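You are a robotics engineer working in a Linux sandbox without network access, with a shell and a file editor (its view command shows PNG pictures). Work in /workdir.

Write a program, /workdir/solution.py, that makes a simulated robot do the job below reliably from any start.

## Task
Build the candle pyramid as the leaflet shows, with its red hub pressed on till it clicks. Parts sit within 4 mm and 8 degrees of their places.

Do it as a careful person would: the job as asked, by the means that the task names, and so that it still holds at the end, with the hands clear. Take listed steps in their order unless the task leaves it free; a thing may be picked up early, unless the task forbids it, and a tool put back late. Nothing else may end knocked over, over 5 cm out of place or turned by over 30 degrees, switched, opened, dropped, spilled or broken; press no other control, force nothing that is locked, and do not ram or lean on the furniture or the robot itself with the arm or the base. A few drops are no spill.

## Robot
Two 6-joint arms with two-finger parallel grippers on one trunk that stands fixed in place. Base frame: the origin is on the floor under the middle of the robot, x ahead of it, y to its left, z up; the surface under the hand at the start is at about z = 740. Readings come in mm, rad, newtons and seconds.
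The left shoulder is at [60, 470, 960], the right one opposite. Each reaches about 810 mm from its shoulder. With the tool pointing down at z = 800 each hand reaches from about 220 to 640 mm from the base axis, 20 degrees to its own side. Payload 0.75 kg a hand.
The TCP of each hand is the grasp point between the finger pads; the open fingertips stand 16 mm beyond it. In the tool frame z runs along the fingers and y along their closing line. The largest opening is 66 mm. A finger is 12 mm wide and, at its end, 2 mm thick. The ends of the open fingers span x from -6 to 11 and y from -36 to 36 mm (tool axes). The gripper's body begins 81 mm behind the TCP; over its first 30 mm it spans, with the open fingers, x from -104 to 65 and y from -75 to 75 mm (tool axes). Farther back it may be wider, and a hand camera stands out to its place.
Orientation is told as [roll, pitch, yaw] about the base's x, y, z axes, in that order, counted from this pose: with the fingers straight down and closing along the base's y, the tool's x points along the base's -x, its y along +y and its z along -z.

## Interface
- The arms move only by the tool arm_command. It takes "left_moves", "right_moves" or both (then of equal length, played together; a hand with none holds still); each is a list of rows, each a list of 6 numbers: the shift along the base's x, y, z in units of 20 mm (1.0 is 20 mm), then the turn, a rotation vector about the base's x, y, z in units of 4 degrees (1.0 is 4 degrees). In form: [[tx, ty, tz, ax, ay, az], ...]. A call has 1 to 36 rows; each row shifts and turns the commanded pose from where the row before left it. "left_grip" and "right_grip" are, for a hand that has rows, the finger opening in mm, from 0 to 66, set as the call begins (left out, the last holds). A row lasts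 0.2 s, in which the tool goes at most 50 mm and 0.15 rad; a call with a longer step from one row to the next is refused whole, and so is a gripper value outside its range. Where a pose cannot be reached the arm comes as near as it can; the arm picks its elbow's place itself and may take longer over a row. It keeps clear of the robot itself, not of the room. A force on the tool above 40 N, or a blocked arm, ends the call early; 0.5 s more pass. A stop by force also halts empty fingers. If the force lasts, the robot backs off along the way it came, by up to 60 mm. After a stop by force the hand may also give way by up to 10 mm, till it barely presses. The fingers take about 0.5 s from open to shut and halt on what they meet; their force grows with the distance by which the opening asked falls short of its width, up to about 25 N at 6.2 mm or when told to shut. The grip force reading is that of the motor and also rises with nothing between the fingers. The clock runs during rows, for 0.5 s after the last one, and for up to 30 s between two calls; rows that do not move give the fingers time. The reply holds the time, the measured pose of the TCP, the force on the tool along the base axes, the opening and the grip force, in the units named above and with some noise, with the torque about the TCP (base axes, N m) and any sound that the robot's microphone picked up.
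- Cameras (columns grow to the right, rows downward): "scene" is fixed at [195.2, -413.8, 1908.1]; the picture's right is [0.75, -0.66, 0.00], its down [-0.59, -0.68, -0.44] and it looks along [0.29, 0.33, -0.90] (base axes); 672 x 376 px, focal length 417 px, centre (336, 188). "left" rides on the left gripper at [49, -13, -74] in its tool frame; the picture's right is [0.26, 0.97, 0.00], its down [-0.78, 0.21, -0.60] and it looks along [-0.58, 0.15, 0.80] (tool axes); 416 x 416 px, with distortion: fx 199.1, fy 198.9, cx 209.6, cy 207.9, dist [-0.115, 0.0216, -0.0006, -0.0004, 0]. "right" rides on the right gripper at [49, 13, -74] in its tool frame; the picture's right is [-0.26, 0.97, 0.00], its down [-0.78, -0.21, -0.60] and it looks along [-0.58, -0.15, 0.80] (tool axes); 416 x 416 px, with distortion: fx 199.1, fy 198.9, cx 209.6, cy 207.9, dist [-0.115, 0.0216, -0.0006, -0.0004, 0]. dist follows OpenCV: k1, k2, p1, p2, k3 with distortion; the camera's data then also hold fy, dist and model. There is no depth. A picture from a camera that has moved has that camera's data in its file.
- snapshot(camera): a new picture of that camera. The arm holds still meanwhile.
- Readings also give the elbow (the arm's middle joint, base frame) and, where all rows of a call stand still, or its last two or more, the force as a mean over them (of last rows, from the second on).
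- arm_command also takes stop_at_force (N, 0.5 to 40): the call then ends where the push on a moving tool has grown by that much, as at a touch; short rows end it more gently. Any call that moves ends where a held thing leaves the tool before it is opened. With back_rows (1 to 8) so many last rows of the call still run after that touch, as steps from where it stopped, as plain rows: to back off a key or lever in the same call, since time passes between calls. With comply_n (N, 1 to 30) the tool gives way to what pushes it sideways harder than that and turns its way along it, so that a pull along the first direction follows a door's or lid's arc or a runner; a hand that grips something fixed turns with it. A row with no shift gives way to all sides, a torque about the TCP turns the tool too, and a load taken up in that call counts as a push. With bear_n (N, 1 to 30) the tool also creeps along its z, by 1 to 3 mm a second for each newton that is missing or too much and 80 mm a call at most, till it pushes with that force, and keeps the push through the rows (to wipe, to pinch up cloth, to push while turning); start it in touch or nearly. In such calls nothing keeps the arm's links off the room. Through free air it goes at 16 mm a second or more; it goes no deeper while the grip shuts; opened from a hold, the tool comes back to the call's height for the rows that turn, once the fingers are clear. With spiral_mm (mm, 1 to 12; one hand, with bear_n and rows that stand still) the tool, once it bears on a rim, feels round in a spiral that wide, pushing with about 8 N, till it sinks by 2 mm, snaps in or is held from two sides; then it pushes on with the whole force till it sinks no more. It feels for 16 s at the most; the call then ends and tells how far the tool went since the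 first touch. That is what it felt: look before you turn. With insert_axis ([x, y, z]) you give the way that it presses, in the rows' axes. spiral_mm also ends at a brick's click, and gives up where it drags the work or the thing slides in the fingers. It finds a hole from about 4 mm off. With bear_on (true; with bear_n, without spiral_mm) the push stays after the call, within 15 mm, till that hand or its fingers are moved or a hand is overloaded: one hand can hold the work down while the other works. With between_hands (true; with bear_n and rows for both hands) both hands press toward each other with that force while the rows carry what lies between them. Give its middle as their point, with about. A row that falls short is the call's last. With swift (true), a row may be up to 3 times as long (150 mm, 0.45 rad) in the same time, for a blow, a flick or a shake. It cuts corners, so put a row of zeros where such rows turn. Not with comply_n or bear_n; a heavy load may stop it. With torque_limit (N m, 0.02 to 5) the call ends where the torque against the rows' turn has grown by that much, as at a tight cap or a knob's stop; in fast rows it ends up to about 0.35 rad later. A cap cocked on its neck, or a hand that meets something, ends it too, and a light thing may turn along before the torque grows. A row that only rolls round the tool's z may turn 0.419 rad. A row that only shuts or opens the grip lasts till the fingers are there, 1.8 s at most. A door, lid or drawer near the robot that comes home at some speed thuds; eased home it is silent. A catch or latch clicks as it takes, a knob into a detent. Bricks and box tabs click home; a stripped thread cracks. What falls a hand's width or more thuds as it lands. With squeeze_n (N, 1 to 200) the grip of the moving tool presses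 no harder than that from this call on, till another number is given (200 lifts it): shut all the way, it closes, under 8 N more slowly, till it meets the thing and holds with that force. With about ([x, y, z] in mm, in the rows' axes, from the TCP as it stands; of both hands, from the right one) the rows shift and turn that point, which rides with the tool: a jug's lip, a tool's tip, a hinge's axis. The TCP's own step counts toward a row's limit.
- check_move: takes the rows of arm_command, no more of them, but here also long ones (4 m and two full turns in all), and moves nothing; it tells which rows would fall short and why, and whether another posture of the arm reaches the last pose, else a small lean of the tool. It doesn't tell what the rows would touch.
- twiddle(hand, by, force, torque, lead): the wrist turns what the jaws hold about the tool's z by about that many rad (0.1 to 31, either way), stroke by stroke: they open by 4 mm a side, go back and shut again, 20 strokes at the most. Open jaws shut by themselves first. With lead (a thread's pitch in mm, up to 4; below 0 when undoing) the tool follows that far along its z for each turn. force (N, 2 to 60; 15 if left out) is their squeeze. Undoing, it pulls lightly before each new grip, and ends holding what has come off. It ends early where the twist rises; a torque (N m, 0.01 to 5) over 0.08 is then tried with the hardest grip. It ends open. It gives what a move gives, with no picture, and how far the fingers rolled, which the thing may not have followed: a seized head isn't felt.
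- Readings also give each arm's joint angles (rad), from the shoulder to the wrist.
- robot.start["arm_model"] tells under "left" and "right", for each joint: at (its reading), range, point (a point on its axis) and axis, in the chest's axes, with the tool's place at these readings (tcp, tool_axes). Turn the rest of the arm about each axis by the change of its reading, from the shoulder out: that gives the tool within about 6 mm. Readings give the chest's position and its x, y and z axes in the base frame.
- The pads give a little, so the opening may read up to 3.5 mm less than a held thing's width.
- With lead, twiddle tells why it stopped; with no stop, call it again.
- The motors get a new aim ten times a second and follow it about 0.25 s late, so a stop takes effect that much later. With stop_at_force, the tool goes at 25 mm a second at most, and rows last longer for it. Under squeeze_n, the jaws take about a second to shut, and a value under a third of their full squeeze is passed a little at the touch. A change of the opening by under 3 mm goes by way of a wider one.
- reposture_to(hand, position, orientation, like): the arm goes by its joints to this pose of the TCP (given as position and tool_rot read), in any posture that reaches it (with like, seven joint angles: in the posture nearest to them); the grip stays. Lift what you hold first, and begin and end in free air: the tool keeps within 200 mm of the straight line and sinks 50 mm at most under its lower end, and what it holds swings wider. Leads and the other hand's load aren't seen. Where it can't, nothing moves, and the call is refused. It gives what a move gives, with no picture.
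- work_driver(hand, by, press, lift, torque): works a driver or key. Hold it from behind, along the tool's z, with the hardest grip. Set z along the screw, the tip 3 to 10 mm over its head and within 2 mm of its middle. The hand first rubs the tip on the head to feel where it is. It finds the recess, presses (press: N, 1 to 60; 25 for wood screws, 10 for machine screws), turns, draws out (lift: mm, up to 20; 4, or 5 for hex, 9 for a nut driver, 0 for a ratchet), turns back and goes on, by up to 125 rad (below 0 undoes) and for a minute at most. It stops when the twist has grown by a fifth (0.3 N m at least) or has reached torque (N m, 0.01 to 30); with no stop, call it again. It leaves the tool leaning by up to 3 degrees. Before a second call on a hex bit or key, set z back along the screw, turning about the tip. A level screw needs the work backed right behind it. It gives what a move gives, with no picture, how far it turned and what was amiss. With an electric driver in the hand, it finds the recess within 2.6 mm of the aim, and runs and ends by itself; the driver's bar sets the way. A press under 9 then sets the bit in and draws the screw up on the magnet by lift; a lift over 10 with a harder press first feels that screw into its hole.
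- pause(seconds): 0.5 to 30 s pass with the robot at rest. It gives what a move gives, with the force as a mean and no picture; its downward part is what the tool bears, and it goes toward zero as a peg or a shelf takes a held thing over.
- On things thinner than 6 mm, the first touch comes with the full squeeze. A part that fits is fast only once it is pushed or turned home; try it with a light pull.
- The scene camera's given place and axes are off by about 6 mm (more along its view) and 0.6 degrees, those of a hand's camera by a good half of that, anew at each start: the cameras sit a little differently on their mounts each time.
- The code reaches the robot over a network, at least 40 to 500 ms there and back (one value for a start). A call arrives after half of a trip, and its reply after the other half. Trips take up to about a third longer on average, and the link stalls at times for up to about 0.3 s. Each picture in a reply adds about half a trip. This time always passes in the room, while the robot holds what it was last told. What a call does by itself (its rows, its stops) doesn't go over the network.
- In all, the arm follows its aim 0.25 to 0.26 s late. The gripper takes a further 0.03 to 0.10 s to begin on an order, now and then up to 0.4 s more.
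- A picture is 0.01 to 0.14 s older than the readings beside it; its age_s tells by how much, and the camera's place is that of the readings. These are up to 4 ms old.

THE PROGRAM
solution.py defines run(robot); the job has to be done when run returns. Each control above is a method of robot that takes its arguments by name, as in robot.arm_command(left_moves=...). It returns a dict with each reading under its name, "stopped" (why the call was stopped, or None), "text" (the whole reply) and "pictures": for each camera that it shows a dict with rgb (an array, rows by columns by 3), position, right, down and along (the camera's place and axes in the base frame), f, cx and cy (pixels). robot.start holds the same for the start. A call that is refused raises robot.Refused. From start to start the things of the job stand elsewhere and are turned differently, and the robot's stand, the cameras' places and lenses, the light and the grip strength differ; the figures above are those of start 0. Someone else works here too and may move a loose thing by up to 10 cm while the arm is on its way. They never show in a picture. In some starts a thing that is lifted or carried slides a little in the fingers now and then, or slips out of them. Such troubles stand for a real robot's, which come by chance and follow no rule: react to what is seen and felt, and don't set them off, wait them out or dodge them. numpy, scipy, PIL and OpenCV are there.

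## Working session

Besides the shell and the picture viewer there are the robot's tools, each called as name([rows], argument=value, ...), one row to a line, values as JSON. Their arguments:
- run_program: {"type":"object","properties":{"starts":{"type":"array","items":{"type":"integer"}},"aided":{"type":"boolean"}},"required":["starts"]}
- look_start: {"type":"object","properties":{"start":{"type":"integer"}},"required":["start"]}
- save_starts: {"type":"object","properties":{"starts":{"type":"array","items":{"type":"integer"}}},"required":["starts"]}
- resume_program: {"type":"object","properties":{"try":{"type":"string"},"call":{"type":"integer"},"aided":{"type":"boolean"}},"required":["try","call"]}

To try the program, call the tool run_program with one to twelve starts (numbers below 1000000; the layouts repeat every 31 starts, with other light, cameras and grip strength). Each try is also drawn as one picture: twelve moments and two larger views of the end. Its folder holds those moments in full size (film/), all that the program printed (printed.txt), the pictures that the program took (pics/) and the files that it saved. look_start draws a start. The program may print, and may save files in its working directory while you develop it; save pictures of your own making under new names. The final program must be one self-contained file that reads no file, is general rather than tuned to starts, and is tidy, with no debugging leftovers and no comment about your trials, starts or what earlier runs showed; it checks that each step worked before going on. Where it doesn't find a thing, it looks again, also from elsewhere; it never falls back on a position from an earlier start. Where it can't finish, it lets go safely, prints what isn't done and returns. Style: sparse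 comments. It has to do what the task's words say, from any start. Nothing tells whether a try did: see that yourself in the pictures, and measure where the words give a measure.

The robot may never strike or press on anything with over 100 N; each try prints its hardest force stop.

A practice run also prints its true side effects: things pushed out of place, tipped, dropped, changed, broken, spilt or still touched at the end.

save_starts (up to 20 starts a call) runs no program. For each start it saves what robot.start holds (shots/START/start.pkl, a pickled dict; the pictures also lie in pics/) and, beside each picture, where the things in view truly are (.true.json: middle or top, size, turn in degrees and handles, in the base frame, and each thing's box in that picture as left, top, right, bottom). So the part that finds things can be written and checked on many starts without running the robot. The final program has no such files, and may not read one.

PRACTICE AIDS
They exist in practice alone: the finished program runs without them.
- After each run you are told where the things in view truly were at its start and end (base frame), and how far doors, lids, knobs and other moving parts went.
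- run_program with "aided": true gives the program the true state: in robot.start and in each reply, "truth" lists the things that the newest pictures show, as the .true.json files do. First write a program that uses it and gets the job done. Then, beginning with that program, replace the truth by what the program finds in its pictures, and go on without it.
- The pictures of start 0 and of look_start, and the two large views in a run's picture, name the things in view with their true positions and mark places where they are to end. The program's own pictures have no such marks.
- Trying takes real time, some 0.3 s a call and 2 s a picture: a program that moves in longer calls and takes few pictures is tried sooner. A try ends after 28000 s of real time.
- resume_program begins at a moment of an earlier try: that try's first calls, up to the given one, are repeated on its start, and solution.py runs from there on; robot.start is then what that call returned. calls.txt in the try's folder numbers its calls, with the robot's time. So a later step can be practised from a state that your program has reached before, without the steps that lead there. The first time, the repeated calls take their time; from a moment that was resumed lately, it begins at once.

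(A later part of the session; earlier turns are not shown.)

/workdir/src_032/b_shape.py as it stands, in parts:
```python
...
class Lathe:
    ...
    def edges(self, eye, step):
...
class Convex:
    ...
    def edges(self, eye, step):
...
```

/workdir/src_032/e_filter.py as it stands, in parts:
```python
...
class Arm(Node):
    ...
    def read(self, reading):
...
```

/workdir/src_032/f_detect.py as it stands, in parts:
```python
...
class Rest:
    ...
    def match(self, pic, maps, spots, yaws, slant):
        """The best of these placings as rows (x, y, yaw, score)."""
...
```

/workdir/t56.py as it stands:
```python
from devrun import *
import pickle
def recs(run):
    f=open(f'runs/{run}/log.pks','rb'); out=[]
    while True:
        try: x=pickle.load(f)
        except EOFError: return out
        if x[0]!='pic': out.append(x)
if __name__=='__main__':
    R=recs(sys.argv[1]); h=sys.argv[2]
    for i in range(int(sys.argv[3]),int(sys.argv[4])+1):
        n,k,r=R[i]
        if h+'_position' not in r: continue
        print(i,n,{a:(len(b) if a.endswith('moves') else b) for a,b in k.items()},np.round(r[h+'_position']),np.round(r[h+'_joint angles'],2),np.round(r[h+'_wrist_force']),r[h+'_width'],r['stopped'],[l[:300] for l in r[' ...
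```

View /workdir/v/a.png

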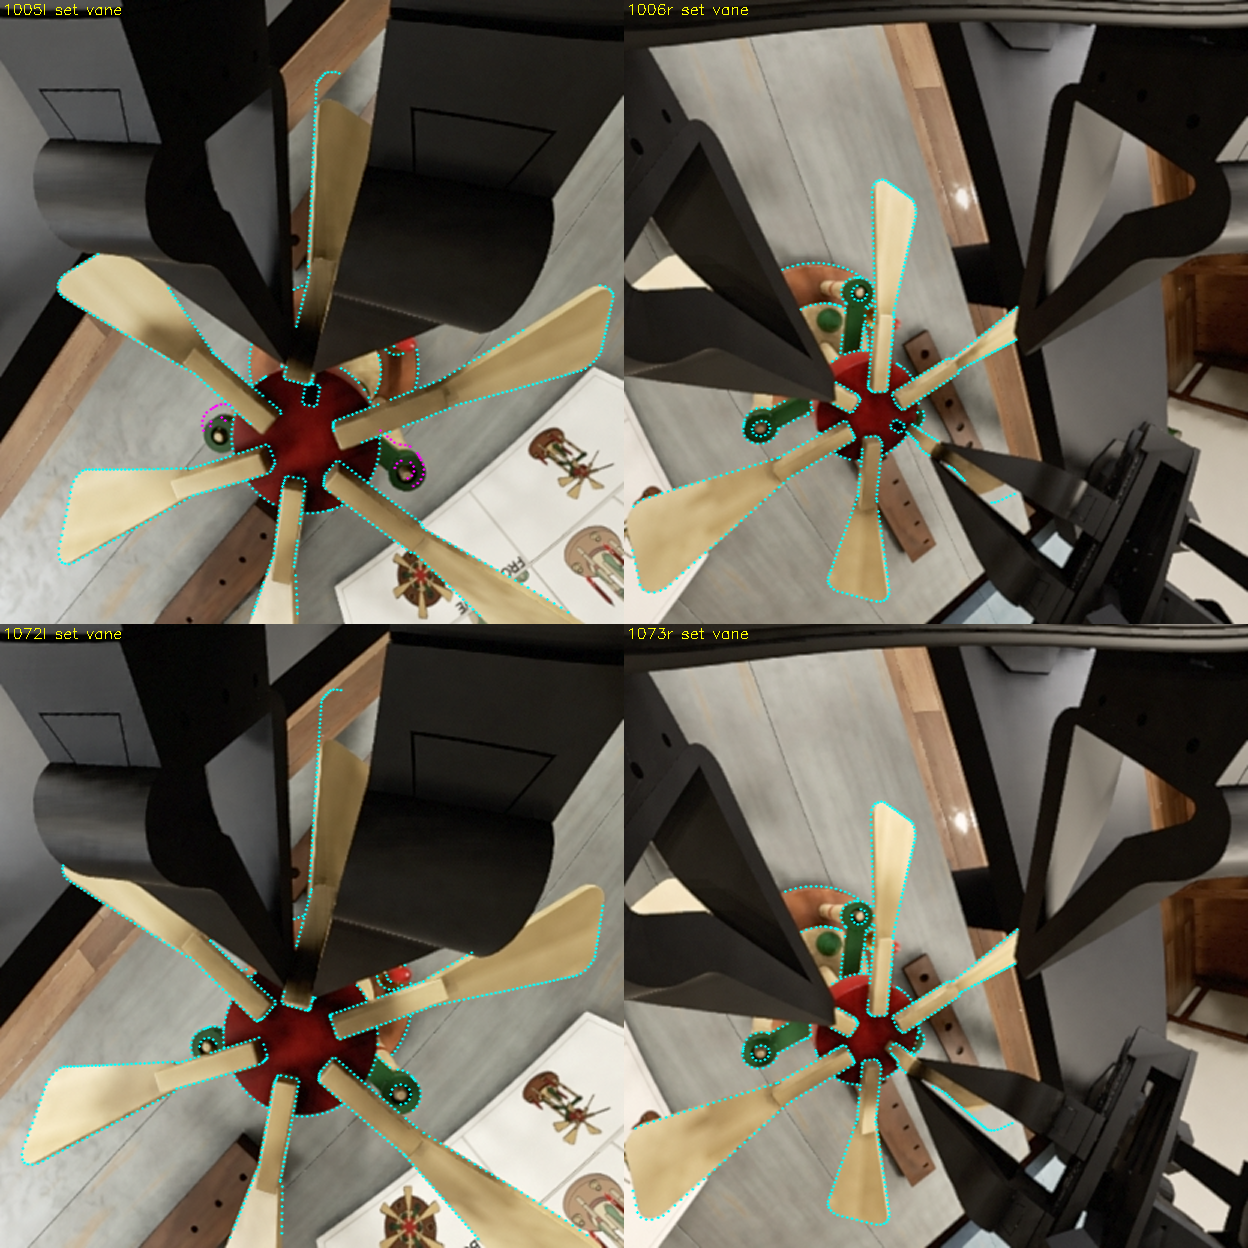

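```bash
cd /workdir && cat > t70.py <<'E'
import glob,re,sys,numpy as np,pickle,os
from t56 import recs
rows=[]
for f in sorted(glob.glob('runs/03[0-9]*/out.txt')+glob.glob('runs/029*/out.txt')):
    t=open(f).read()
    if 'sits' not in t: continue
    R=recs(f.split('/')[1]); g=None; n=0
    for l in t.split('\n'):
        m=re.match(r'\d+ take .*grip \[([^\]]*)\] (\S+)',l)
        if m: g=[float(x) for x in m[1].split()]+[float(m[2])]
        m=re.match(r'(\d+) pushed.*?sig (\S+)',l)
        if m and n==0:
            i=min(int(m[1])-2,len(R)-1)
            while not any(k.endswith('moves') for k in R[i][1]): i-=1
            h='left' if 'left_moves' in R[i][1] else 'right'; q=np.delete(R[i][2][h+'_joint angles'],2); sig=float(m[2])
        if re.match(r'\d+ over',l): pass
        if m: n+=1
        if re.match(r'\d+ far',l): n=0
        m=re.match(r'\d+ sits (\w+) after (\d+)',l)
        if m and g: rows.append((m[1],int(m[2]),h,q,g,sig))
pickle.dump(rows,open('/tmp/rows.pkl','wb'))
for kind in ('tree','pillar','candle','vane'):
    r=[x for x in rows if x[0]==kind]; a=np.array([x[1] for x in r]); q=np.array([x[3] for x in r]); g=np.array([x[4] for x in r])
    print(kind,len(a),'mean %.2f'%a.mean(),np.bincount(a))
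    def by(name,v,edges): print('  ',name,' '.join('[%g,%g):%.2f(%d)'%(lo,hi,a[(v>=lo)&(v<hi)].mean(),((v>=lo)&(v<hi)).sum()) for lo,hi in zip(edges,edges[1:]) if ((v>=lo)&(v<hi)).any()))
    by('j3',q[:,2],[0,.7,.9,1.1,1.3,1.6,3]); by('j5',q[:,4],[0,.5,.8,1.2,1.6,3]); by('tilt',g[:,3],[0,20,35,50,65,180])
    if kind=='vane': by('x',g[:,0],[0,8,16,30]); by('j6',abs(q[:,5]),[0,1,2,2.6,4]); by('sig',np.array([x[5] for x in r]),[0,.25,.35,.5,3])
E
python t70.py
```

```text
tree 99 mean 1.31 [ 0 79 12  5  3]
   j3 [0,0.7):2.00(1) [0.7,0.9):1.00(2) [0.9,1.1):1.33(18) [1.1,1.3):1.58(24) [1.3,1.6):1.33(27) [1.6,3):1.04(27)
   j5 [0,0.5):1.75(4) [0.5,0.8):1.33(66) [0.8,1.2):1.23(26) [1.2,1.6):1.00(3)
   tilt [20,35):1.67(3) [35,50):1.32(92) [50,65):1.00(3) [65,180):1.00(1)
pillar 96 mean 1.25 [ 0 77 15  3  1]
   j3 [0.7,0.9):1.00(1) [0.9,1.1):1.50(10) [1.1,1.3):1.12(24) [1.3,1.6):1.28(25) [1.6,3):1.25(36)
   j5 [0,0.5):1.00(1) [0.5,0.8):1.31(51) [0.8,1.2):1.17(42) [1.2,1.6):1.50(2)
   tilt [20,35):1.21(61) [35,50):1.31(35)
candle 116 mean 1.28 [ 0 98  9  6  1  2]
   j3 [0.7,0.9):1.00(2) [0.9,1.1):1.33(18) [1.1,1.3):1.83(23) [1.3,1.6):1.04(47) [1.6,3):1.19(26)
   j5 [0,0.5):1.00(1) [0.5,0.8):1.49(47) [0.8,1.2):1.14(64) [1.2,1.6):1.00(4)
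   tilt [20,35):1.16(58) [35,50):1.43(54) [50,65):1.00(3) [65,180):1.00(1)
vane 169 mean 1.69 [  0 114  24  14  12   1   2   0   1   1]
   j3 [0,0.7):1.96(28) [0.7,0.9):1.93(54) [0.9,1.1):1.64(36) [1.1,1.3):1.34(29) [1.3,1.6):1.37(19) [1.6,3):1.00(3)
   j5 [0.5,0.8):1.00(7) [0.8,1.2):1.88(77) [1.2,1.6):1.62(79) [1.6,3):1.00(6)
   tilt [0,20):1.37(19) [20,35):1.82(124) [35,50):1.31(26)
   x [0,8):1.45(98) [8,16):1.98(56) [16,30):2.20(15)
   j6 [0,1):1.73(77) [1,2):1.24(21) [2,2.6):1.36(36) [2.6,4):2.23(35)
   sig [0,0.25):2.55(11) [0.25,0.35):1.66(118) [0.35,0.5):1.29(14) [0.5,3):1.69(26)
```

```bash
cd /workdir && wc -l src/*.py && cat src/j_handle.py
```

```text
   161 src/a_math.py
   180 src/b_shape.py
    86 src/c_parts.py
   286 src/d_vision.py
   242 src/e_filter.py
   174 src/f_detect.py
   211 src/g_world.py
   318 src/h_motion.py
   354 src/i_plan.py
   321 src/j_handle.py
   246 src/k_build.py
  2579 total


# ---------------------------------------------------------------- handling

def rack_follows(before, after, top, held):
    """Whether the rack around a point has kept its place in a hand's pictures, although the hand has risen."""
    points = top + np.column_stack(combinations(np.arange(-60, 61, 3.0), np.arange(-90, 91, 3.0), [0]))
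    views = (before, points), (after, points), (after, (after.pose * before.pose.inv())(points))
    was, stays, follows = (pic.lookup(pic.chance(RACK) + pic.chance(WOOD), at[None])[0] for pic, at in views)
    seen = np.all([pic.lookup(pic.chance(BLACK), at[None], 1.0)[0] < 0.3 for pic, at in views], 0)
    for rays in (at - after.pose.p for _, at in views[1:]):
        seen &= cast([(held.shape, held.pose)], after.pose.p, rays / norm(rays, axis=1, keepdims=True))[1] < 0
    return np.abs(was - follows)[seen].sum() + 8 < 0.6 * np.abs(was - stays)[seen].sum()


class Handler(Planner):
    def confirm(self, arm, body):
        """Looks at a body and makes sure that it is still about where it was."""
        pic = self.look(arm.name, [body])
        if body in pic.fits and pic.fits[body].count > 25 and pic.fits[body].support < 0.4 and not body.seat or body.lost:
            if body is not self.other(arm).held:
                self.lose(body)
                self.discover(pic, [body.kind])
            raise Trouble(f"the {body.kind} is not where it was")
        return pic

    def approach(self, arm, body, grip, tolerance):
        """Brings the open fingers around a body."""
        start, opening = arm.solve(body.pose * grip * backed(BACK_OFF)), {arm.name + "_grip": PARTS[body.kind].opening}
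        if body is self.other(arm).held:
            self.follow(arm, self.route(arm, start), **opening)
        else:
            self.travel(arm, start, **opening)
        if not body.seat:
            body.loosen(variances((2, 2, 0.3), (0.3, 0.3, 2)))
        for distance in (14, 0):
            self.confirm(arm, body)
            self.reach(arm, body.pose * grip * backed(distance), tolerance + distance / 10)

    def clasp(self, arm, body, grip):
        """Closes the fingers on a body; gives the last picture before that."""
        self.approach(arm, body, grip, 0.8)
        pic = self.confirm(arm, body)
        self.log("at grip", arm.pose.twist_to(body.pose * grip))  #DEV
        if norm(arm.pose.p - (body.pose * grip).p) > 1.3:
            self.reach(arm, body.pose * grip, 1)
        self.grip(arm, 0, squeeze_n=6)
        self.grip(arm, 0, squeeze_n=200)
        self.log("closed", arm.width, arm.pose.twist_to(body.pose * grip))  #DEV
        return pic

    def hold(self, arm, body, grip):
        """Notes that a body is in the hand, lined up by the pads."""
        local = arm.pose.inv() * body.pose
        across = np.round(grip.R[:, 1] * 0.75) if body.kind == "vane" else grip.R[:, 1]
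        centred = Pose(R=turn_onto(local.R @ across, EY) @ local.R)
        contact = grip(PAD)
        body.put(arm, centred.shifted(local(contact) * (1, 0, 1) - centred(contact)), variances(0, 0))
        body.seat, body.trust, arm.held = None, 0.8, body
        self.unsettle(arm, 1.0, 2.0)

    def pick(self, arm, body, grip):
        part = PARTS[body.kind]
        self.tag = "pick " + body.kind  #DEV
        before = self.clasp(arm, body, grip)
        place, caught = body.pose, -4.5 < arm.width - part.thickness < 6.5
        racked = body.kind in RACKS and not body.seat and place.tilt() < 8 * DEG
        either_face = body.kind == "vane" and not body.seat and not racked and abs(place.R[2, 2]) > 0.6
        overturned = either_face and (not caught or (arm.width < TAB_WIDTH) != (place.R[2, 2] < 0))
        if overturned:
            body.put(None, place * OVERTURNED, variances(3, 3))
            grip = OVERTURNED.inv() * grip
            self.log("overturned")  #DEV
        if not caught:
            self.let_go(arm, part.opening)
            if not overturned:
                self.lose(body)
            raise Trouble(f"the {body.kind} is not in the grip")
        self.hold(arm, body, grip)
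        self.unsettle(arm, 3.0 * overturned, 3.0 * overturned)
        start = arm.pose
        if racked:
            self.slide(arm, self.aim(arm, Pose(place.p, turn_onto(place.R[:, 2], EZ) @ place.R), 3), 1.5, free=False, settle=0)
        self.slide(arm, arm.pose.shifted(EZ * 38), 5, free=False)
        was = body.local  #DEV
        after = self.look(arm.name, [body])
        self.log("lifted", arm.width, was.twist_to(body.local))  #DEV
        if racked and rack_follows(before, after, vec(*place.p[:2], TABLE_Z + RACKS[body.kind].corners[:, 2].max()), body):
            self.slide(arm, start, 3, free=False)
            body.put(None, place, variances((4, 4, 1), (2, 2, 4)))
            arm.held = None
            self.let_go(arm, part.opening)
            raise Trouble(f"the {body.kind} sticks in its rack")

    def hand_over(self, giver):
        """Lets the other hand take the held part from the opposite side."""
        body, taker, part = giver.held, self.other(giver), PARTS[giver.held.kind]
        self.tag = "hand over"  #DEV
        best = self.handing(giver)
        if not best:
            raise Trouble("no place to change hands")
        _, pose, grip = best
        self.log("meeting", best[0], pose.p.round(), pose.tilt() / DEG, grip(PAD).round())  #DEV
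        self.park(taker)
        self.travel(giver, giver.solve(pose * body.local.inv()))
        self.unsettle(giver, 1.5, 2)
        self.clasp(taker, body, grip)
        if abs(taker.width - part.thickness) > 2.5:
            self.let_go(taker, part.opening)
            raise Trouble(f"the {body.kind} is not in the grip")
        self.hold(taker, body, grip)
        giver.held = None
        self.let_go(giver, part.opening)
        self.park(giver)
        self.look(taker.name, [body])

    def unsettle(self, arm, mm, degrees):
        """Allows for the held part having slid or swung between the fingers."""
        to_origin = lever(arm.held.local.p - PAD + 5 * EZ)
        arm.held.loosen(to_origin @ variances(mm * vec(1, 0.3, 1), degrees * vec(0.6, 1, 0.6)) @ to_origin.T)

    def let_go(self, arm, opening):
        self.grip(arm, opening, squeeze_n=200)
        self.slide(arm, arm.pose * backed(BACK_OFF), 8, free=False)

    def aim(self, arm, goal, height):
        """The tool's pose that holds its part this high over a goal."""
        part, body = PARTS[arm.held.kind], arm.held
        now = goal.inv() * body.pose
        turn = heading((turn_onto(now.R[:, 2], EZ) @ now.R)[:, 0])
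        return (goal * turned(turn - wrap(turn, part.period) if part.period else turn) * body.local.inv()).shifted(EZ * height)

    def hover(self, arm, goal, rise):
        """Carries the held part to above a goal."""
        cost, poses = self.settings(arm, arm.held, goal, rise)
        if not np.isfinite(cost[0]):
            raise Trouble("the place is out of reach")
        self.travel(arm, arm.solve((poses[0] * arm.held.local.inv()).shifted(EZ * rise)))
        self.unsettle(arm, 1.5, 2)

    def put_down(self, arm, places):
        """Sets the held part on the table, at the best of these (cost, pose)."""
        body = arm.held
        self.tag = "down " + body.kind  #DEV
        best = cheapest((cost + effort, place, pose) for cost, place in places for effort, pose in [self.release(arm, place)])
        if not best:
            raise Trouble("no place on the table")
        _, place, pose = best
        self.log("put down", body.kind, best[0], place.p.round(), place.tilt() / DEG)  #DEV
        self.hover(arm, pose, 30)
        self.look(arm.name)
        self.reach(arm, self.aim(arm, pose, 6), 1.5, body.local.p, 5)
        self.lower(arm, self.aim(arm, pose, -4), 1.5)
        self.relax(arm)
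        sinking = turn_onto(body.pose.R[:, 2], place.R[:, 2])
        body.put(None, Pose((*body.pose.p[:2], place.p[2]), sinking @ body.pose.R), variances((4, 4, 1), (2, 2, 4)))
        arm.held = None
        self.let_go(arm, PARTS[body.kind].opening)
        self.confirm(arm, body)

    def shove(self, arm, body, start, stroke):
        """Sweeps the shut fingertips over the table."""
        self.tag = "shove"  #DEV
        body.failures += 1
        on_body = body.pose.inv() * start
        self.travel(arm, arm.solve(start.shifted(35 * EZ)), **{arm.name + "_grip": 0})
        self.confirm(arm, body)
        self.reach(arm, (body.pose * on_body).shifted(12 * EZ), 3)
        self.confirm(arm, body)
        low = (body.pose * on_body).shifted(-4 * EZ)
        self.lower(arm, low, 3)
        self.log("down", arm.force, arm.pose.p - low.p)  #DEV
        self.lower(arm, low.shifted(stroke), 3)
        self.log("shoved", arm.force, stroke, arm.pose.p - low.p)  #DEV
        self.slide(arm, arm.pose.shifted(40 * EZ - 8 * unit(stroke)), 8, free=False)
        body.local = body.local.shifted(stroke - 16 * unit(stroke))
        self.lose(body)

    def inspect(self, arm):
        """Looks with both hands at the held part and at what it goes onto."""
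        near = dict(tree=["turntable"], yoke=["turntable", "pillar"], hub=["turntable", "yoke"], vane=["turntable", "yoke", "hub", "vane"])
        bodies = [self.base, arm.held] + [body for body in self.of_kind(*near.get(arm.held.kind, ())) if body.seat]
        host = self.host(arm.held.kind)
        fits = [self.look(name, bodies).fits.get(host) for name in (arm.name, OTHER[arm.name])]
        if any(fit and fit.bad for fit in fits) and not any(fit and fit.good for fit in fits):
            self.lose(self.base)
            raise Trouble("the pyramid is not where it was")

    def push(self, arm, seat, goal, wobble):
        """Lowers the held part toward a pose of the tool; gives the height over its seat that it is then seen at."""
        host = self.host(arm.held.kind)
        self.lower(arm, goal, max(0.5 if wobble else 1.5, norm(goal.p - arm.pose.p) / 30), wobble)
        self.unsettle(arm, 1.0, 1.5)
        self.base.loosen(variances((0.2, 0.2, 0), (0, 0, 0.1)))
        if host is not self.base or arm.held.kind == "yoke":
            self.sway(0.5, 3)
        self.inspect(arm)
        self.report(arm, host, seat, "pushed")  #DEV
        return (host.pose * seat).local(arm.held.pose.p)[2]

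    def press_home(self, arm, seat, height):
        """Pushes a part that has entered its seat to the bottom, the hub until it clicks; tells whether it got there."""
        kind = arm.held.kind
        for beyond in (3, 8, 15, 24, 34) if kind == "hub" else (3, 8, 15):
            if self.clicked() if kind == "hub" else height < 1.3:
                return True
            place = self.host(kind).pose * seat
            height = self.push(arm, seat, self.aim(arm, self.upright(place) if kind in ("hub", "vane") else place, -beyond), 1.0 * (beyond > 3))
        return height < 2.8 or kind == "hub" and self.clicked()

    def clicked(self):
        return "snap" in self.heard or "click" in self.heard

    def thread_yoke(self, arm, seat):
        """Lowers the yoke over the tip of the shaft, which may lean."""
        for height in (215, 213, 196):
            goal = self.aim(arm, self.base.pose * seat, 0)
            goal = goal.shifted(self.rotor.pose((0, 0, height)) - (goal * arm.held.local).p)
            self.reach(arm, goal, 1, arm.held.local.p, 5, vec(1, 1, 0.3))
            self.inspect(arm)
            self.report(arm, self.base, seat, "thread")  #DEV
        self.reach(arm, self.aim(arm, self.base.pose * seat, PARTS["yoke"].entry + 9), 2, arm.held.local.p, 3)

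    def insert(self, arm, seat):
        body = arm.held
        part, host = PARTS[body.kind], self.host(body.kind)
        self.tag = "set " + body.kind  #DEV
        self.hover(arm, host.pose * seat, part.rise)
        target = (host.pose * seat)((0, 0, part.rise - HOVER))
        skin = body.pose(body.shape.skin)
        near = np.exp(-norm(skin - target, axis=1) / (100 if body.kind == "yoke" else 30))
        points = [*self.random.choice(skin, 8, p=near / near.sum()), *target + 9 * level(np.arange(4) * np.pi / 2) + 3 * EZ]
        self.watch(self.other(arm), target, points, 220 if body.kind == "yoke" else 150, target - arm.camera.pose.p)
        self.inspect(arm)
        self.report(arm, host, seat, "far")  #DEV
        if body.kind == "yoke":
            self.thread_yoke(arm, seat)
        self.reach(arm, self.aim(arm, host.pose * seat, part.entry + 6), 2, body.local.p, 5)
        self.heard = ""
        for attempt in range(12):
            self.inspect(arm)
            self.report(arm, host, seat, "over")  #DEV
            stray = self.random.normal(0, 0.7 * (attempt > 3), 3) * (1, 1, 0)
            self.reach(arm, self.aim(arm, host.pose * seat, part.entry + 3).shifted(stray), 0.6, body.local.p, 5, vec(1, 1, 0.3))
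            height = self.push(arm, seat, self.aim(arm, host.pose * seat, part.entry - 7).shifted(stray), 1.5 * (attempt > 0))
            if (height < part.entry - 2.5 or self.clicked()) and self.press_home(arm, seat, height):
                break
            now = (host.pose * seat).local(body.pose.p)[2]
            self.slide(arm, arm.pose.shifted(EZ * (5 + max(part.entry - now, 0))), 5, free=False)
            self.unsettle(arm, 0.7, 1)
        else:
            raise Trouble(f"the {body.kind} does not go in")
        self.relax(arm)
        body.put(host, host.pose.inv() * body.pose, variances(1.5, 2))
        body.seat, body.trust, arm.held = seat, 0.4, None
        self.let_go(arm, part.opening)
        self.tag = "done " + body.kind  #DEV
        self.turns = 0
        if body.kind in (*ROTOR, "yoke"):
            self.sway(1, 4)
        for name in HANDS:
            self.look(name)
        self.log("sits", body.kind, "after", attempt + 1, seat.local(body.local.p), body.local.tilt() / DEG, body.trust)  #DEV

    def twist(self, arm, grip, angle):
        """Turns the rotor with a light grip on its column."""
        self.approach(arm, self.rotor, grip, 1.5)
        self.grip(arm, 0, squeeze_n=5)
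        angles = np.linspace(0, angle, int(abs(angle) / DEG / 3) + 3)[1:]
        self.play(arm, arm.solve(self.base.pose * turned(angles) * self.rotor.local * grip), free=False, settle=3)
        self.relax(arm)
        self.let_go(arm, PARTS["turntable"].opening)

    def nudge(self, arm, tools):
        """Dips the shut fingers between two vanes and takes them along an arc."""
        self.travel(arm, arm.solve(tools[0] * backed(60)), **{arm.name + "_grip": 0})
        self.look(arm.name)
        eased = tools[6].shifted(10 * unit(tools[5].p - tools[6].p))
        path = [arm.q]
        for tool in (tools[0] * backed(60), *tools, eased, eased * backed(60)):
            path += list(joint_line(path[-1], arm.solve(tool), 9))
        if not self.play(arm, np.array(path[1:]), free=False):
            raise Trouble("the arm was stopped")

    def turn_rotor(self, angle):
        self.tag = "turn"  #DEV
        by_vane = bool(self.seated("vane"))
        self.turns += 1
        for step in np.clip(angle, *vec(-1, 1) * (125 if by_vane else 80) * DEG) * vec(1, 0.75, 0.5, 0.3):
            best = cheapest((self.nudging if by_vane else self.twisting)(arm, step) for arm in self.arms.values() if not arm.held)
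            if best:
                break
        else:
            raise Trouble("the rotor is out of reach")
        self.turns -= step != angle
        _, arm, way = best
        before = self.rotor.local  #DEV
        self.park(self.other(arm))
        self.nudge(arm, way) if by_vane else self.twist(arm, way, step)
        self.rotor.local = turned(step) * self.rotor.local
        self.sway(1, 5)
        if by_vane:
            top = self.hub.pose((0, 0, 40))
            self.watch(arm, top, top + 95 * level(np.arange(12) * np.pi / 6), 200)
        self.look(arm.name)
        self.log("turned", arm.name, step / DEG, before.twist_to(self.rotor.local))  #DEV

    def straighten(self):
        """Takes hold of a seated vane and brings the leaning rotor back over the middle, where it stays."""
        self.tag = "straighten"  #DEV
        taking = self.taking(self.seated("vane"))
        if not taking:
            return self.turn_rotor(30 * DEG)
        _, arm, body, grip = taking
        body.failures += 1
        self.approach(arm, body, grip, 1.2)
        self.grip(arm, 0, squeeze_n=6)
        self.reach(arm, arm.pose.shifted((self.upright(body.pose).p - body.pose.p) * (1, 1, 0)), 1.2, step=1.5)
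        self.sway(1.5, 4, rotvec(turn_onto(self.rotor.local.R[:, 2], EZ))[:2])
        self.let_go(arm, PARTS["vane"].opening)
        self.look(arm.name)
```

```bash
cd /workdir && cat src/k_build.py && cat build.py && cat full.py && cat fa.sh
```

```text
# ---------------------------------------------------------------- the job

class Builder(Handler):
    def __init__(self, robot):
        super().__init__(robot)
        self.passed_on, self.missed, self.setbacks, self.reviewed = [], [], 0, False

    def sits_badly(self, body):
        askew = norm(body.seat.local(body.local.p) * (0.7, 0.7, 1)) > 3.5 or body.local.tilt() > 9 * DEG
        return askew and body.kind in ("tree", "candle", "vane") and body.failures < 3

    def audit(self):
        """Takes back the parts that, also at a second look, have left their seats or sit badly."""
        doubtful = [body for body in self.seated(*STEPS) if body.trust < 0 or self.sits_badly(body)]
        for body in doubtful:
            self.log("doubt", body.kind, body.trust, body.seat.local(body.local.p), body.local.tilt() / DEG)  #DEV
            body.put(body.parent, Pose(body.seat.p, turn_onto(body.local.R[:, 2], EZ) @ body.local.R), variances(2, 3))
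            body.trust = 0.1
        if doubtful and not self.base.lost:
            self.base.loosen(variances((3, 3, 0), (0, 0, 3)))
            self.review()
        for body in doubtful:
            if body.trust < 0:
                self.lose(body)
            elif self.sits_badly(body):
                self.log("sits badly", body.kind, body.seat.local(body.local.p), body.local.tilt() / DEG)  #DEV
                body.seat = None
                body.failures += 1

    def find(self, bodies):
        """Makes sure that the base and one of these bodies are known, and looks for parts that have just gone astray."""
        needed = [body for body in self.of_kind("base", *STEPS)
                  if body.lost and (body in (self.base, *bodies) or body not in self.missed)]
        if needed:
            self.thorough = True
            for arm in self.arms.values():
                self.park(arm)
            self.discover(self.look("scene"), LANDMARKS)
            self.search(needed, 3 if any(not body.lost for body in bodies) and not self.base.lost else 12)
        self.missed = [body for body in self.bodies if body.lost]
        if self.base.lost or all(body.lost for body in bodies) and self.free_seats(bodies[0].kind):
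            self.setbacks += 2
            raise Trouble("not found")

    def make_room(self):
        """Shifts a vane that lies where the base would stand much better; tells whether it did."""
        bar = min([self.site_cost(self.base.pose)] + [cost for cost, _ in self.base_sites()]) - 2.5
        for body in self.loose("vane") if bar > 0 else ():
            if norm(body.pose.p - self.base.pose.p) < 280 and body.pose.tilt() > 15 * DEG and not body.failures:
                with self.supposing(gone=[body]):
                    helps = any(cost < bar for cost, _ in self.base_sites())
                if helps and self.taking([body]):
                    return self.shift([body])
        return False

    def move_base(self):
        """Brings a base that stands awkwardly for the arms to a better place; tells whether it did."""
        places = [place for place in self.base_sites() if place[0] < self.site_cost(self.base.pose) - 1.5]
        self.log("site", self.base.pose.p.round(), self.site_cost(self.base.pose), [(round(float(c), 1), p.p[:2]) for c, p in places[:1]])  #DEV
        options = []
        for arm in self.arms.values() if places else ():
            costs, grips = self.takings(arm, self.base)
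            for cost, place in places[:6]:
                total = cost + costs + self.settings(arm, self.base, place, 30, np.isfinite(costs))[0]
                options.append((total.min(), arm, grips[total.argmin()]))
        best = cheapest(options)
        if best:
            self.base.failures += 1
            self.pick(best[1], self.base, best[2])
            self.put_down(best[1], places)
        return bool(best)

    def shift(self, bodies):
        """Takes up one of these parts, or else shoves one, or else takes up one that is in their way; tells whether it could."""
        taking = self.taking(bodies)
        for body in () if taking else bodies:
            way = self.shoving(body)
            if way:
                self.shove(way[1], body, *way[2:])
                self.find([body])
                return True
        taking = taking or self.taking([other for other in map(self.blocker, bodies) if other])
        if not taking:
            return False
        _, arm, body, grip = taking
        costs, grips = self.takings(arm, body, None, PARTS[body.kind].plain)
        if np.isfinite(costs.min()):
            costs, grips = costs[np.isfinite(costs)], grips[np.isfinite(costs)]
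            totals = [costs + onward for onward, _ in self.stopovers(arm, body, grips)]
            grip = grips[np.min(totals or [costs], 0).argmin()]
        body.failures += 1
        self.pick(arm, body, grip)
        return True

    def set_aside(self, arm):
        body = arm.held
        places = self.base_sites() if body is self.base else self.stopovers(arm, body, body.local.inv()[None])
        self.put_down(arm, [(np.min(cost), place) for cost, place in places])

    def clear_ground(self, kind):
        """Shifts a later part that would be hard to take beside the grown pyramid; tells whether there was one."""
        for body in self.loose(*STEPS[STEPS.index(kind) + 1:]):
            with self.supposing(due=body):
                later = self.taking([body], rolled=body.failures > 0)
            if later and later[0] > 5 and not body.failures:
                now = self.taking([body], rolled=False)
                later = not now or now[0] > later[0] - 2
            if not later and body.failures < 4 and self.shift([body]):
                return True
        return False

    def deliver(self, arm):
        """Seats the held part, or else turns the rotor for it or puts it down."""
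        body = arm.held
        if body is self.base:
            return self.set_aside(arm)
        if body.kind == "vane" and body.local.R[2, 2] > 0.55 and self.setbacks % 4 < 3:
            return self.hand_over(arm)
        self.find([body])
        best = None
        if body.kind == self.next_step() and self.setbacks % 3 < 2:
            best = cheapest((costs[0] + bool(angle), seat, angle) for (_, seat, angle), costs in self.seatings(body, {arm: True}).items())
        if not best:
            self.set_aside(arm)
        elif best[2]:
            self.turn_rotor(best[2])
        else:
            self.insert(arm, best[1])

    def advance(self, kind):
        """One piece of work toward seating the next part of this kind."""
        self.find([body for body in self.of_kind(kind) if not body.seat])
        if kind != self.next_step():
            return
        if kind == "turntable" and self.base.failures < 3 and (self.make_room() or self.move_base()):
            return
        if kind in ("turntable", "pillar", "yoke", "hub") and not self.seated(kind) and self.clear_ground(kind):
            return
        loose = self.loose(kind)
        # A seat beyond one arm's reach can be filled by the other arm from a seat that both reach.
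        seated = [body for body in self.seated(kind) if kind in ("pillar", "candle") and body not in self.passed_on]
        plans = self.plan(kind, loose + seated) if loose else []
        self.log(kind, [(round(float(p[0]), 2), p[1].name, round(p[5] / DEG)) for p in plans])  #DEV
        if not plans:
            if not self.shift(loose):
                for body in loose:
                    body.loosen(variances(5, 6))
                    self.lose(body)
                raise Trouble("out of reach")
            return
        _, arm, body, grip, seat, angle = (min if kind in ROTOR else max)(plans, key=lambda plan: plan[0])
        if angle:
            return self.turn_rotor(angle)
        if body.seat:
            self.passed_on.append(body)
        self.log("take", body.pose.p.round(), body.pose.tilt() / DEG, "grip", grip(PAD).round(), np.arccos(-grip.R[2, 2]) / DEG)  #DEV
        body.failures += 1
        self.pick(arm, body, grip)
        self.insert(arm, seat)
        body.failures -= 1

    def withdraw(self):
        """Gets both hands clear after something went wrong."""
        self.floor = TABLE_Z
        for arm in self.arms.values():
            with contextlib.suppress(Trouble, self.robot.Refused):
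                self.relax(arm)
            with contextlib.suppress(Trouble, self.robot.Refused):
                if self.clearance(arm, arm.q[None])[0] < 20:
                    if arm.held:
                        self.slide(arm, arm.pose.shifted(EZ * PARTS[arm.held.kind].rise), 5, free=False)
                    else:
                        self.let_go(arm, max(arm.width, 19))

    def lean(self):
        return norm(self.base.pose.local(self.hub.pose.p)[:2])

    def review(self):
        """Looks at the whole pyramid from both sides."""
        for arm in self.arms.values():
            self.park(arm)
        self.tag = "review"  #DEV
        self.sway(1, 1)
        for arm in self.arms.values():
            if not arm.held:
                self.view(arm, self.base.pose((0, 0, 120)), 280, 25 * DEG)
                self.look(arm.name)
                self.log("lean", self.base.pose.local(self.hub.pose.p))  #DEV
                self.park(arm)

    def proceed(self):
        """Does the next piece of work; tells whether all is done."""
        self.audit()
        holder, kind = next((arm for arm in self.arms.values() if arm.held), None), self.next_step()
        reviewed, self.reviewed = self.reviewed, False
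        if holder:
            self.deliver(holder)
        elif kind:
            self.advance(kind)
        elif not reviewed:
            self.review()
            self.reviewed = True
        elif self.lean() > 3:
            self.straighten()
        else:
            return True
        return False

    def build(self):
        record, rounds = 0, 0
        with contextlib.suppress(Trouble, self.robot.Refused):
            self.survey()
        while rounds < 20 and self.setbacks < 9:
            self.checkpoint()  #DEV
            if len(self.seated(*STEPS)) > record:
                record, rounds, self.setbacks = len(self.seated(*STEPS)), 0, 0
            rounds += 1
            self.unrest = min(0.4 * self.setbacks, 1.5)
            try:
                if self.proceed():
                    return
            except (Trouble, self.robot.Refused) as trouble:
                print(f"{self.next_step() or 'last look'}: {trouble}; trying again")
                self.setbacks += 1
                self.withdraw()

    def finish(self):
        """Puts down what is still held, clears the hands and tells how far the job got."""
        for arm in self.arms.values():
            for _ in range(3):
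                with contextlib.suppress(Trouble, self.robot.Refused):
                    if arm.held:
                        self.set_aside(arm)
                with contextlib.suppress(Trouble, self.robot.Refused):
                    self.park(arm)
        missing = [f"{len(self.free_seats(kind))} x {kind}" for kind in STEPS if self.free_seats(kind)]
        missing += ["the rotor leans"] * bool(not missing and self.lean() > 4)
        print("Not in place: " + ", ".join(missing) if missing else "The pyramid is built.")


def run(robot):
    builder = Builder(robot)
    builder.build()
    builder.finish()
import glob,re,ast,sys
s=''.join(open(f).read() for f in sorted(glob.glob('/workdir/src/*.py')))
s=''.join(l for l in s.splitlines(True) if '#DEV' not in l)
open('/workdir/final.py','w').write(s)
T=ast.parse(s); names=set(); used={}
for n in ast.walk(T):
    if isinstance(n,(ast.FunctionDef,ast.ClassDef)): names.add(n.name)
    if isinstance(n,ast.Name): (names.add(n.id) if isinstance(n.ctx,ast.Store) else used.__setitem__(n.id,1))
    if isinstance(n,ast.Attribute): (names.add(n.attr) if isinstance(n.ctx,ast.Store) else used.__setitem__(n.attr,1))
print('lines',s.count('\n'),'unused',sorted(n for n in names if n not in used and not n.startswith('_')))
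for f in ast.walk(T):
    if isinstance(f,ast.FunctionDef):
        st={n.id for n in ast.walk(f) if isinstance(n,ast.Name) and isinstance(n.ctx,ast.Store)}|{a.arg for a in f.args.args}
        ld={n.id for n in ast.walk(f) if isinstance(n,ast.Name) and isinstance(n.ctx,ast.Load)}
        if st-ld-{'_','self'}: print(' unused in',f.name,st-ld-{'_','self'})
print('long lines',sum(len(l)>120 for l in s.split('\n')),max(map(len,s.split('\n'))))
import sys; sys.path.insert(0,'/workdir')
from devrun import *
def job(M): M.build(); M.finish()
run=main(job,Builder)
#!/bin/bash
# fa.sh layouts... -> /tmp/fa_N.txt
printf '%s\n' "$@" | xargs -P2 -I{} sh -c 'V=1 timeout 1500 python -u fake.py {} > /tmp/fa_{}.txt 2>&1'
for n in "$@"; do grep 'trying\|Not in\|Error' /tmp/fa_$n.txt | sort | uniq -c; tail -1 /tmp/fa_$n.txt | sed 's/Rpi Rpi Rpi Ryo/P/;s/ | base moved/ b/;s/calls.*pics/p/'; done
```

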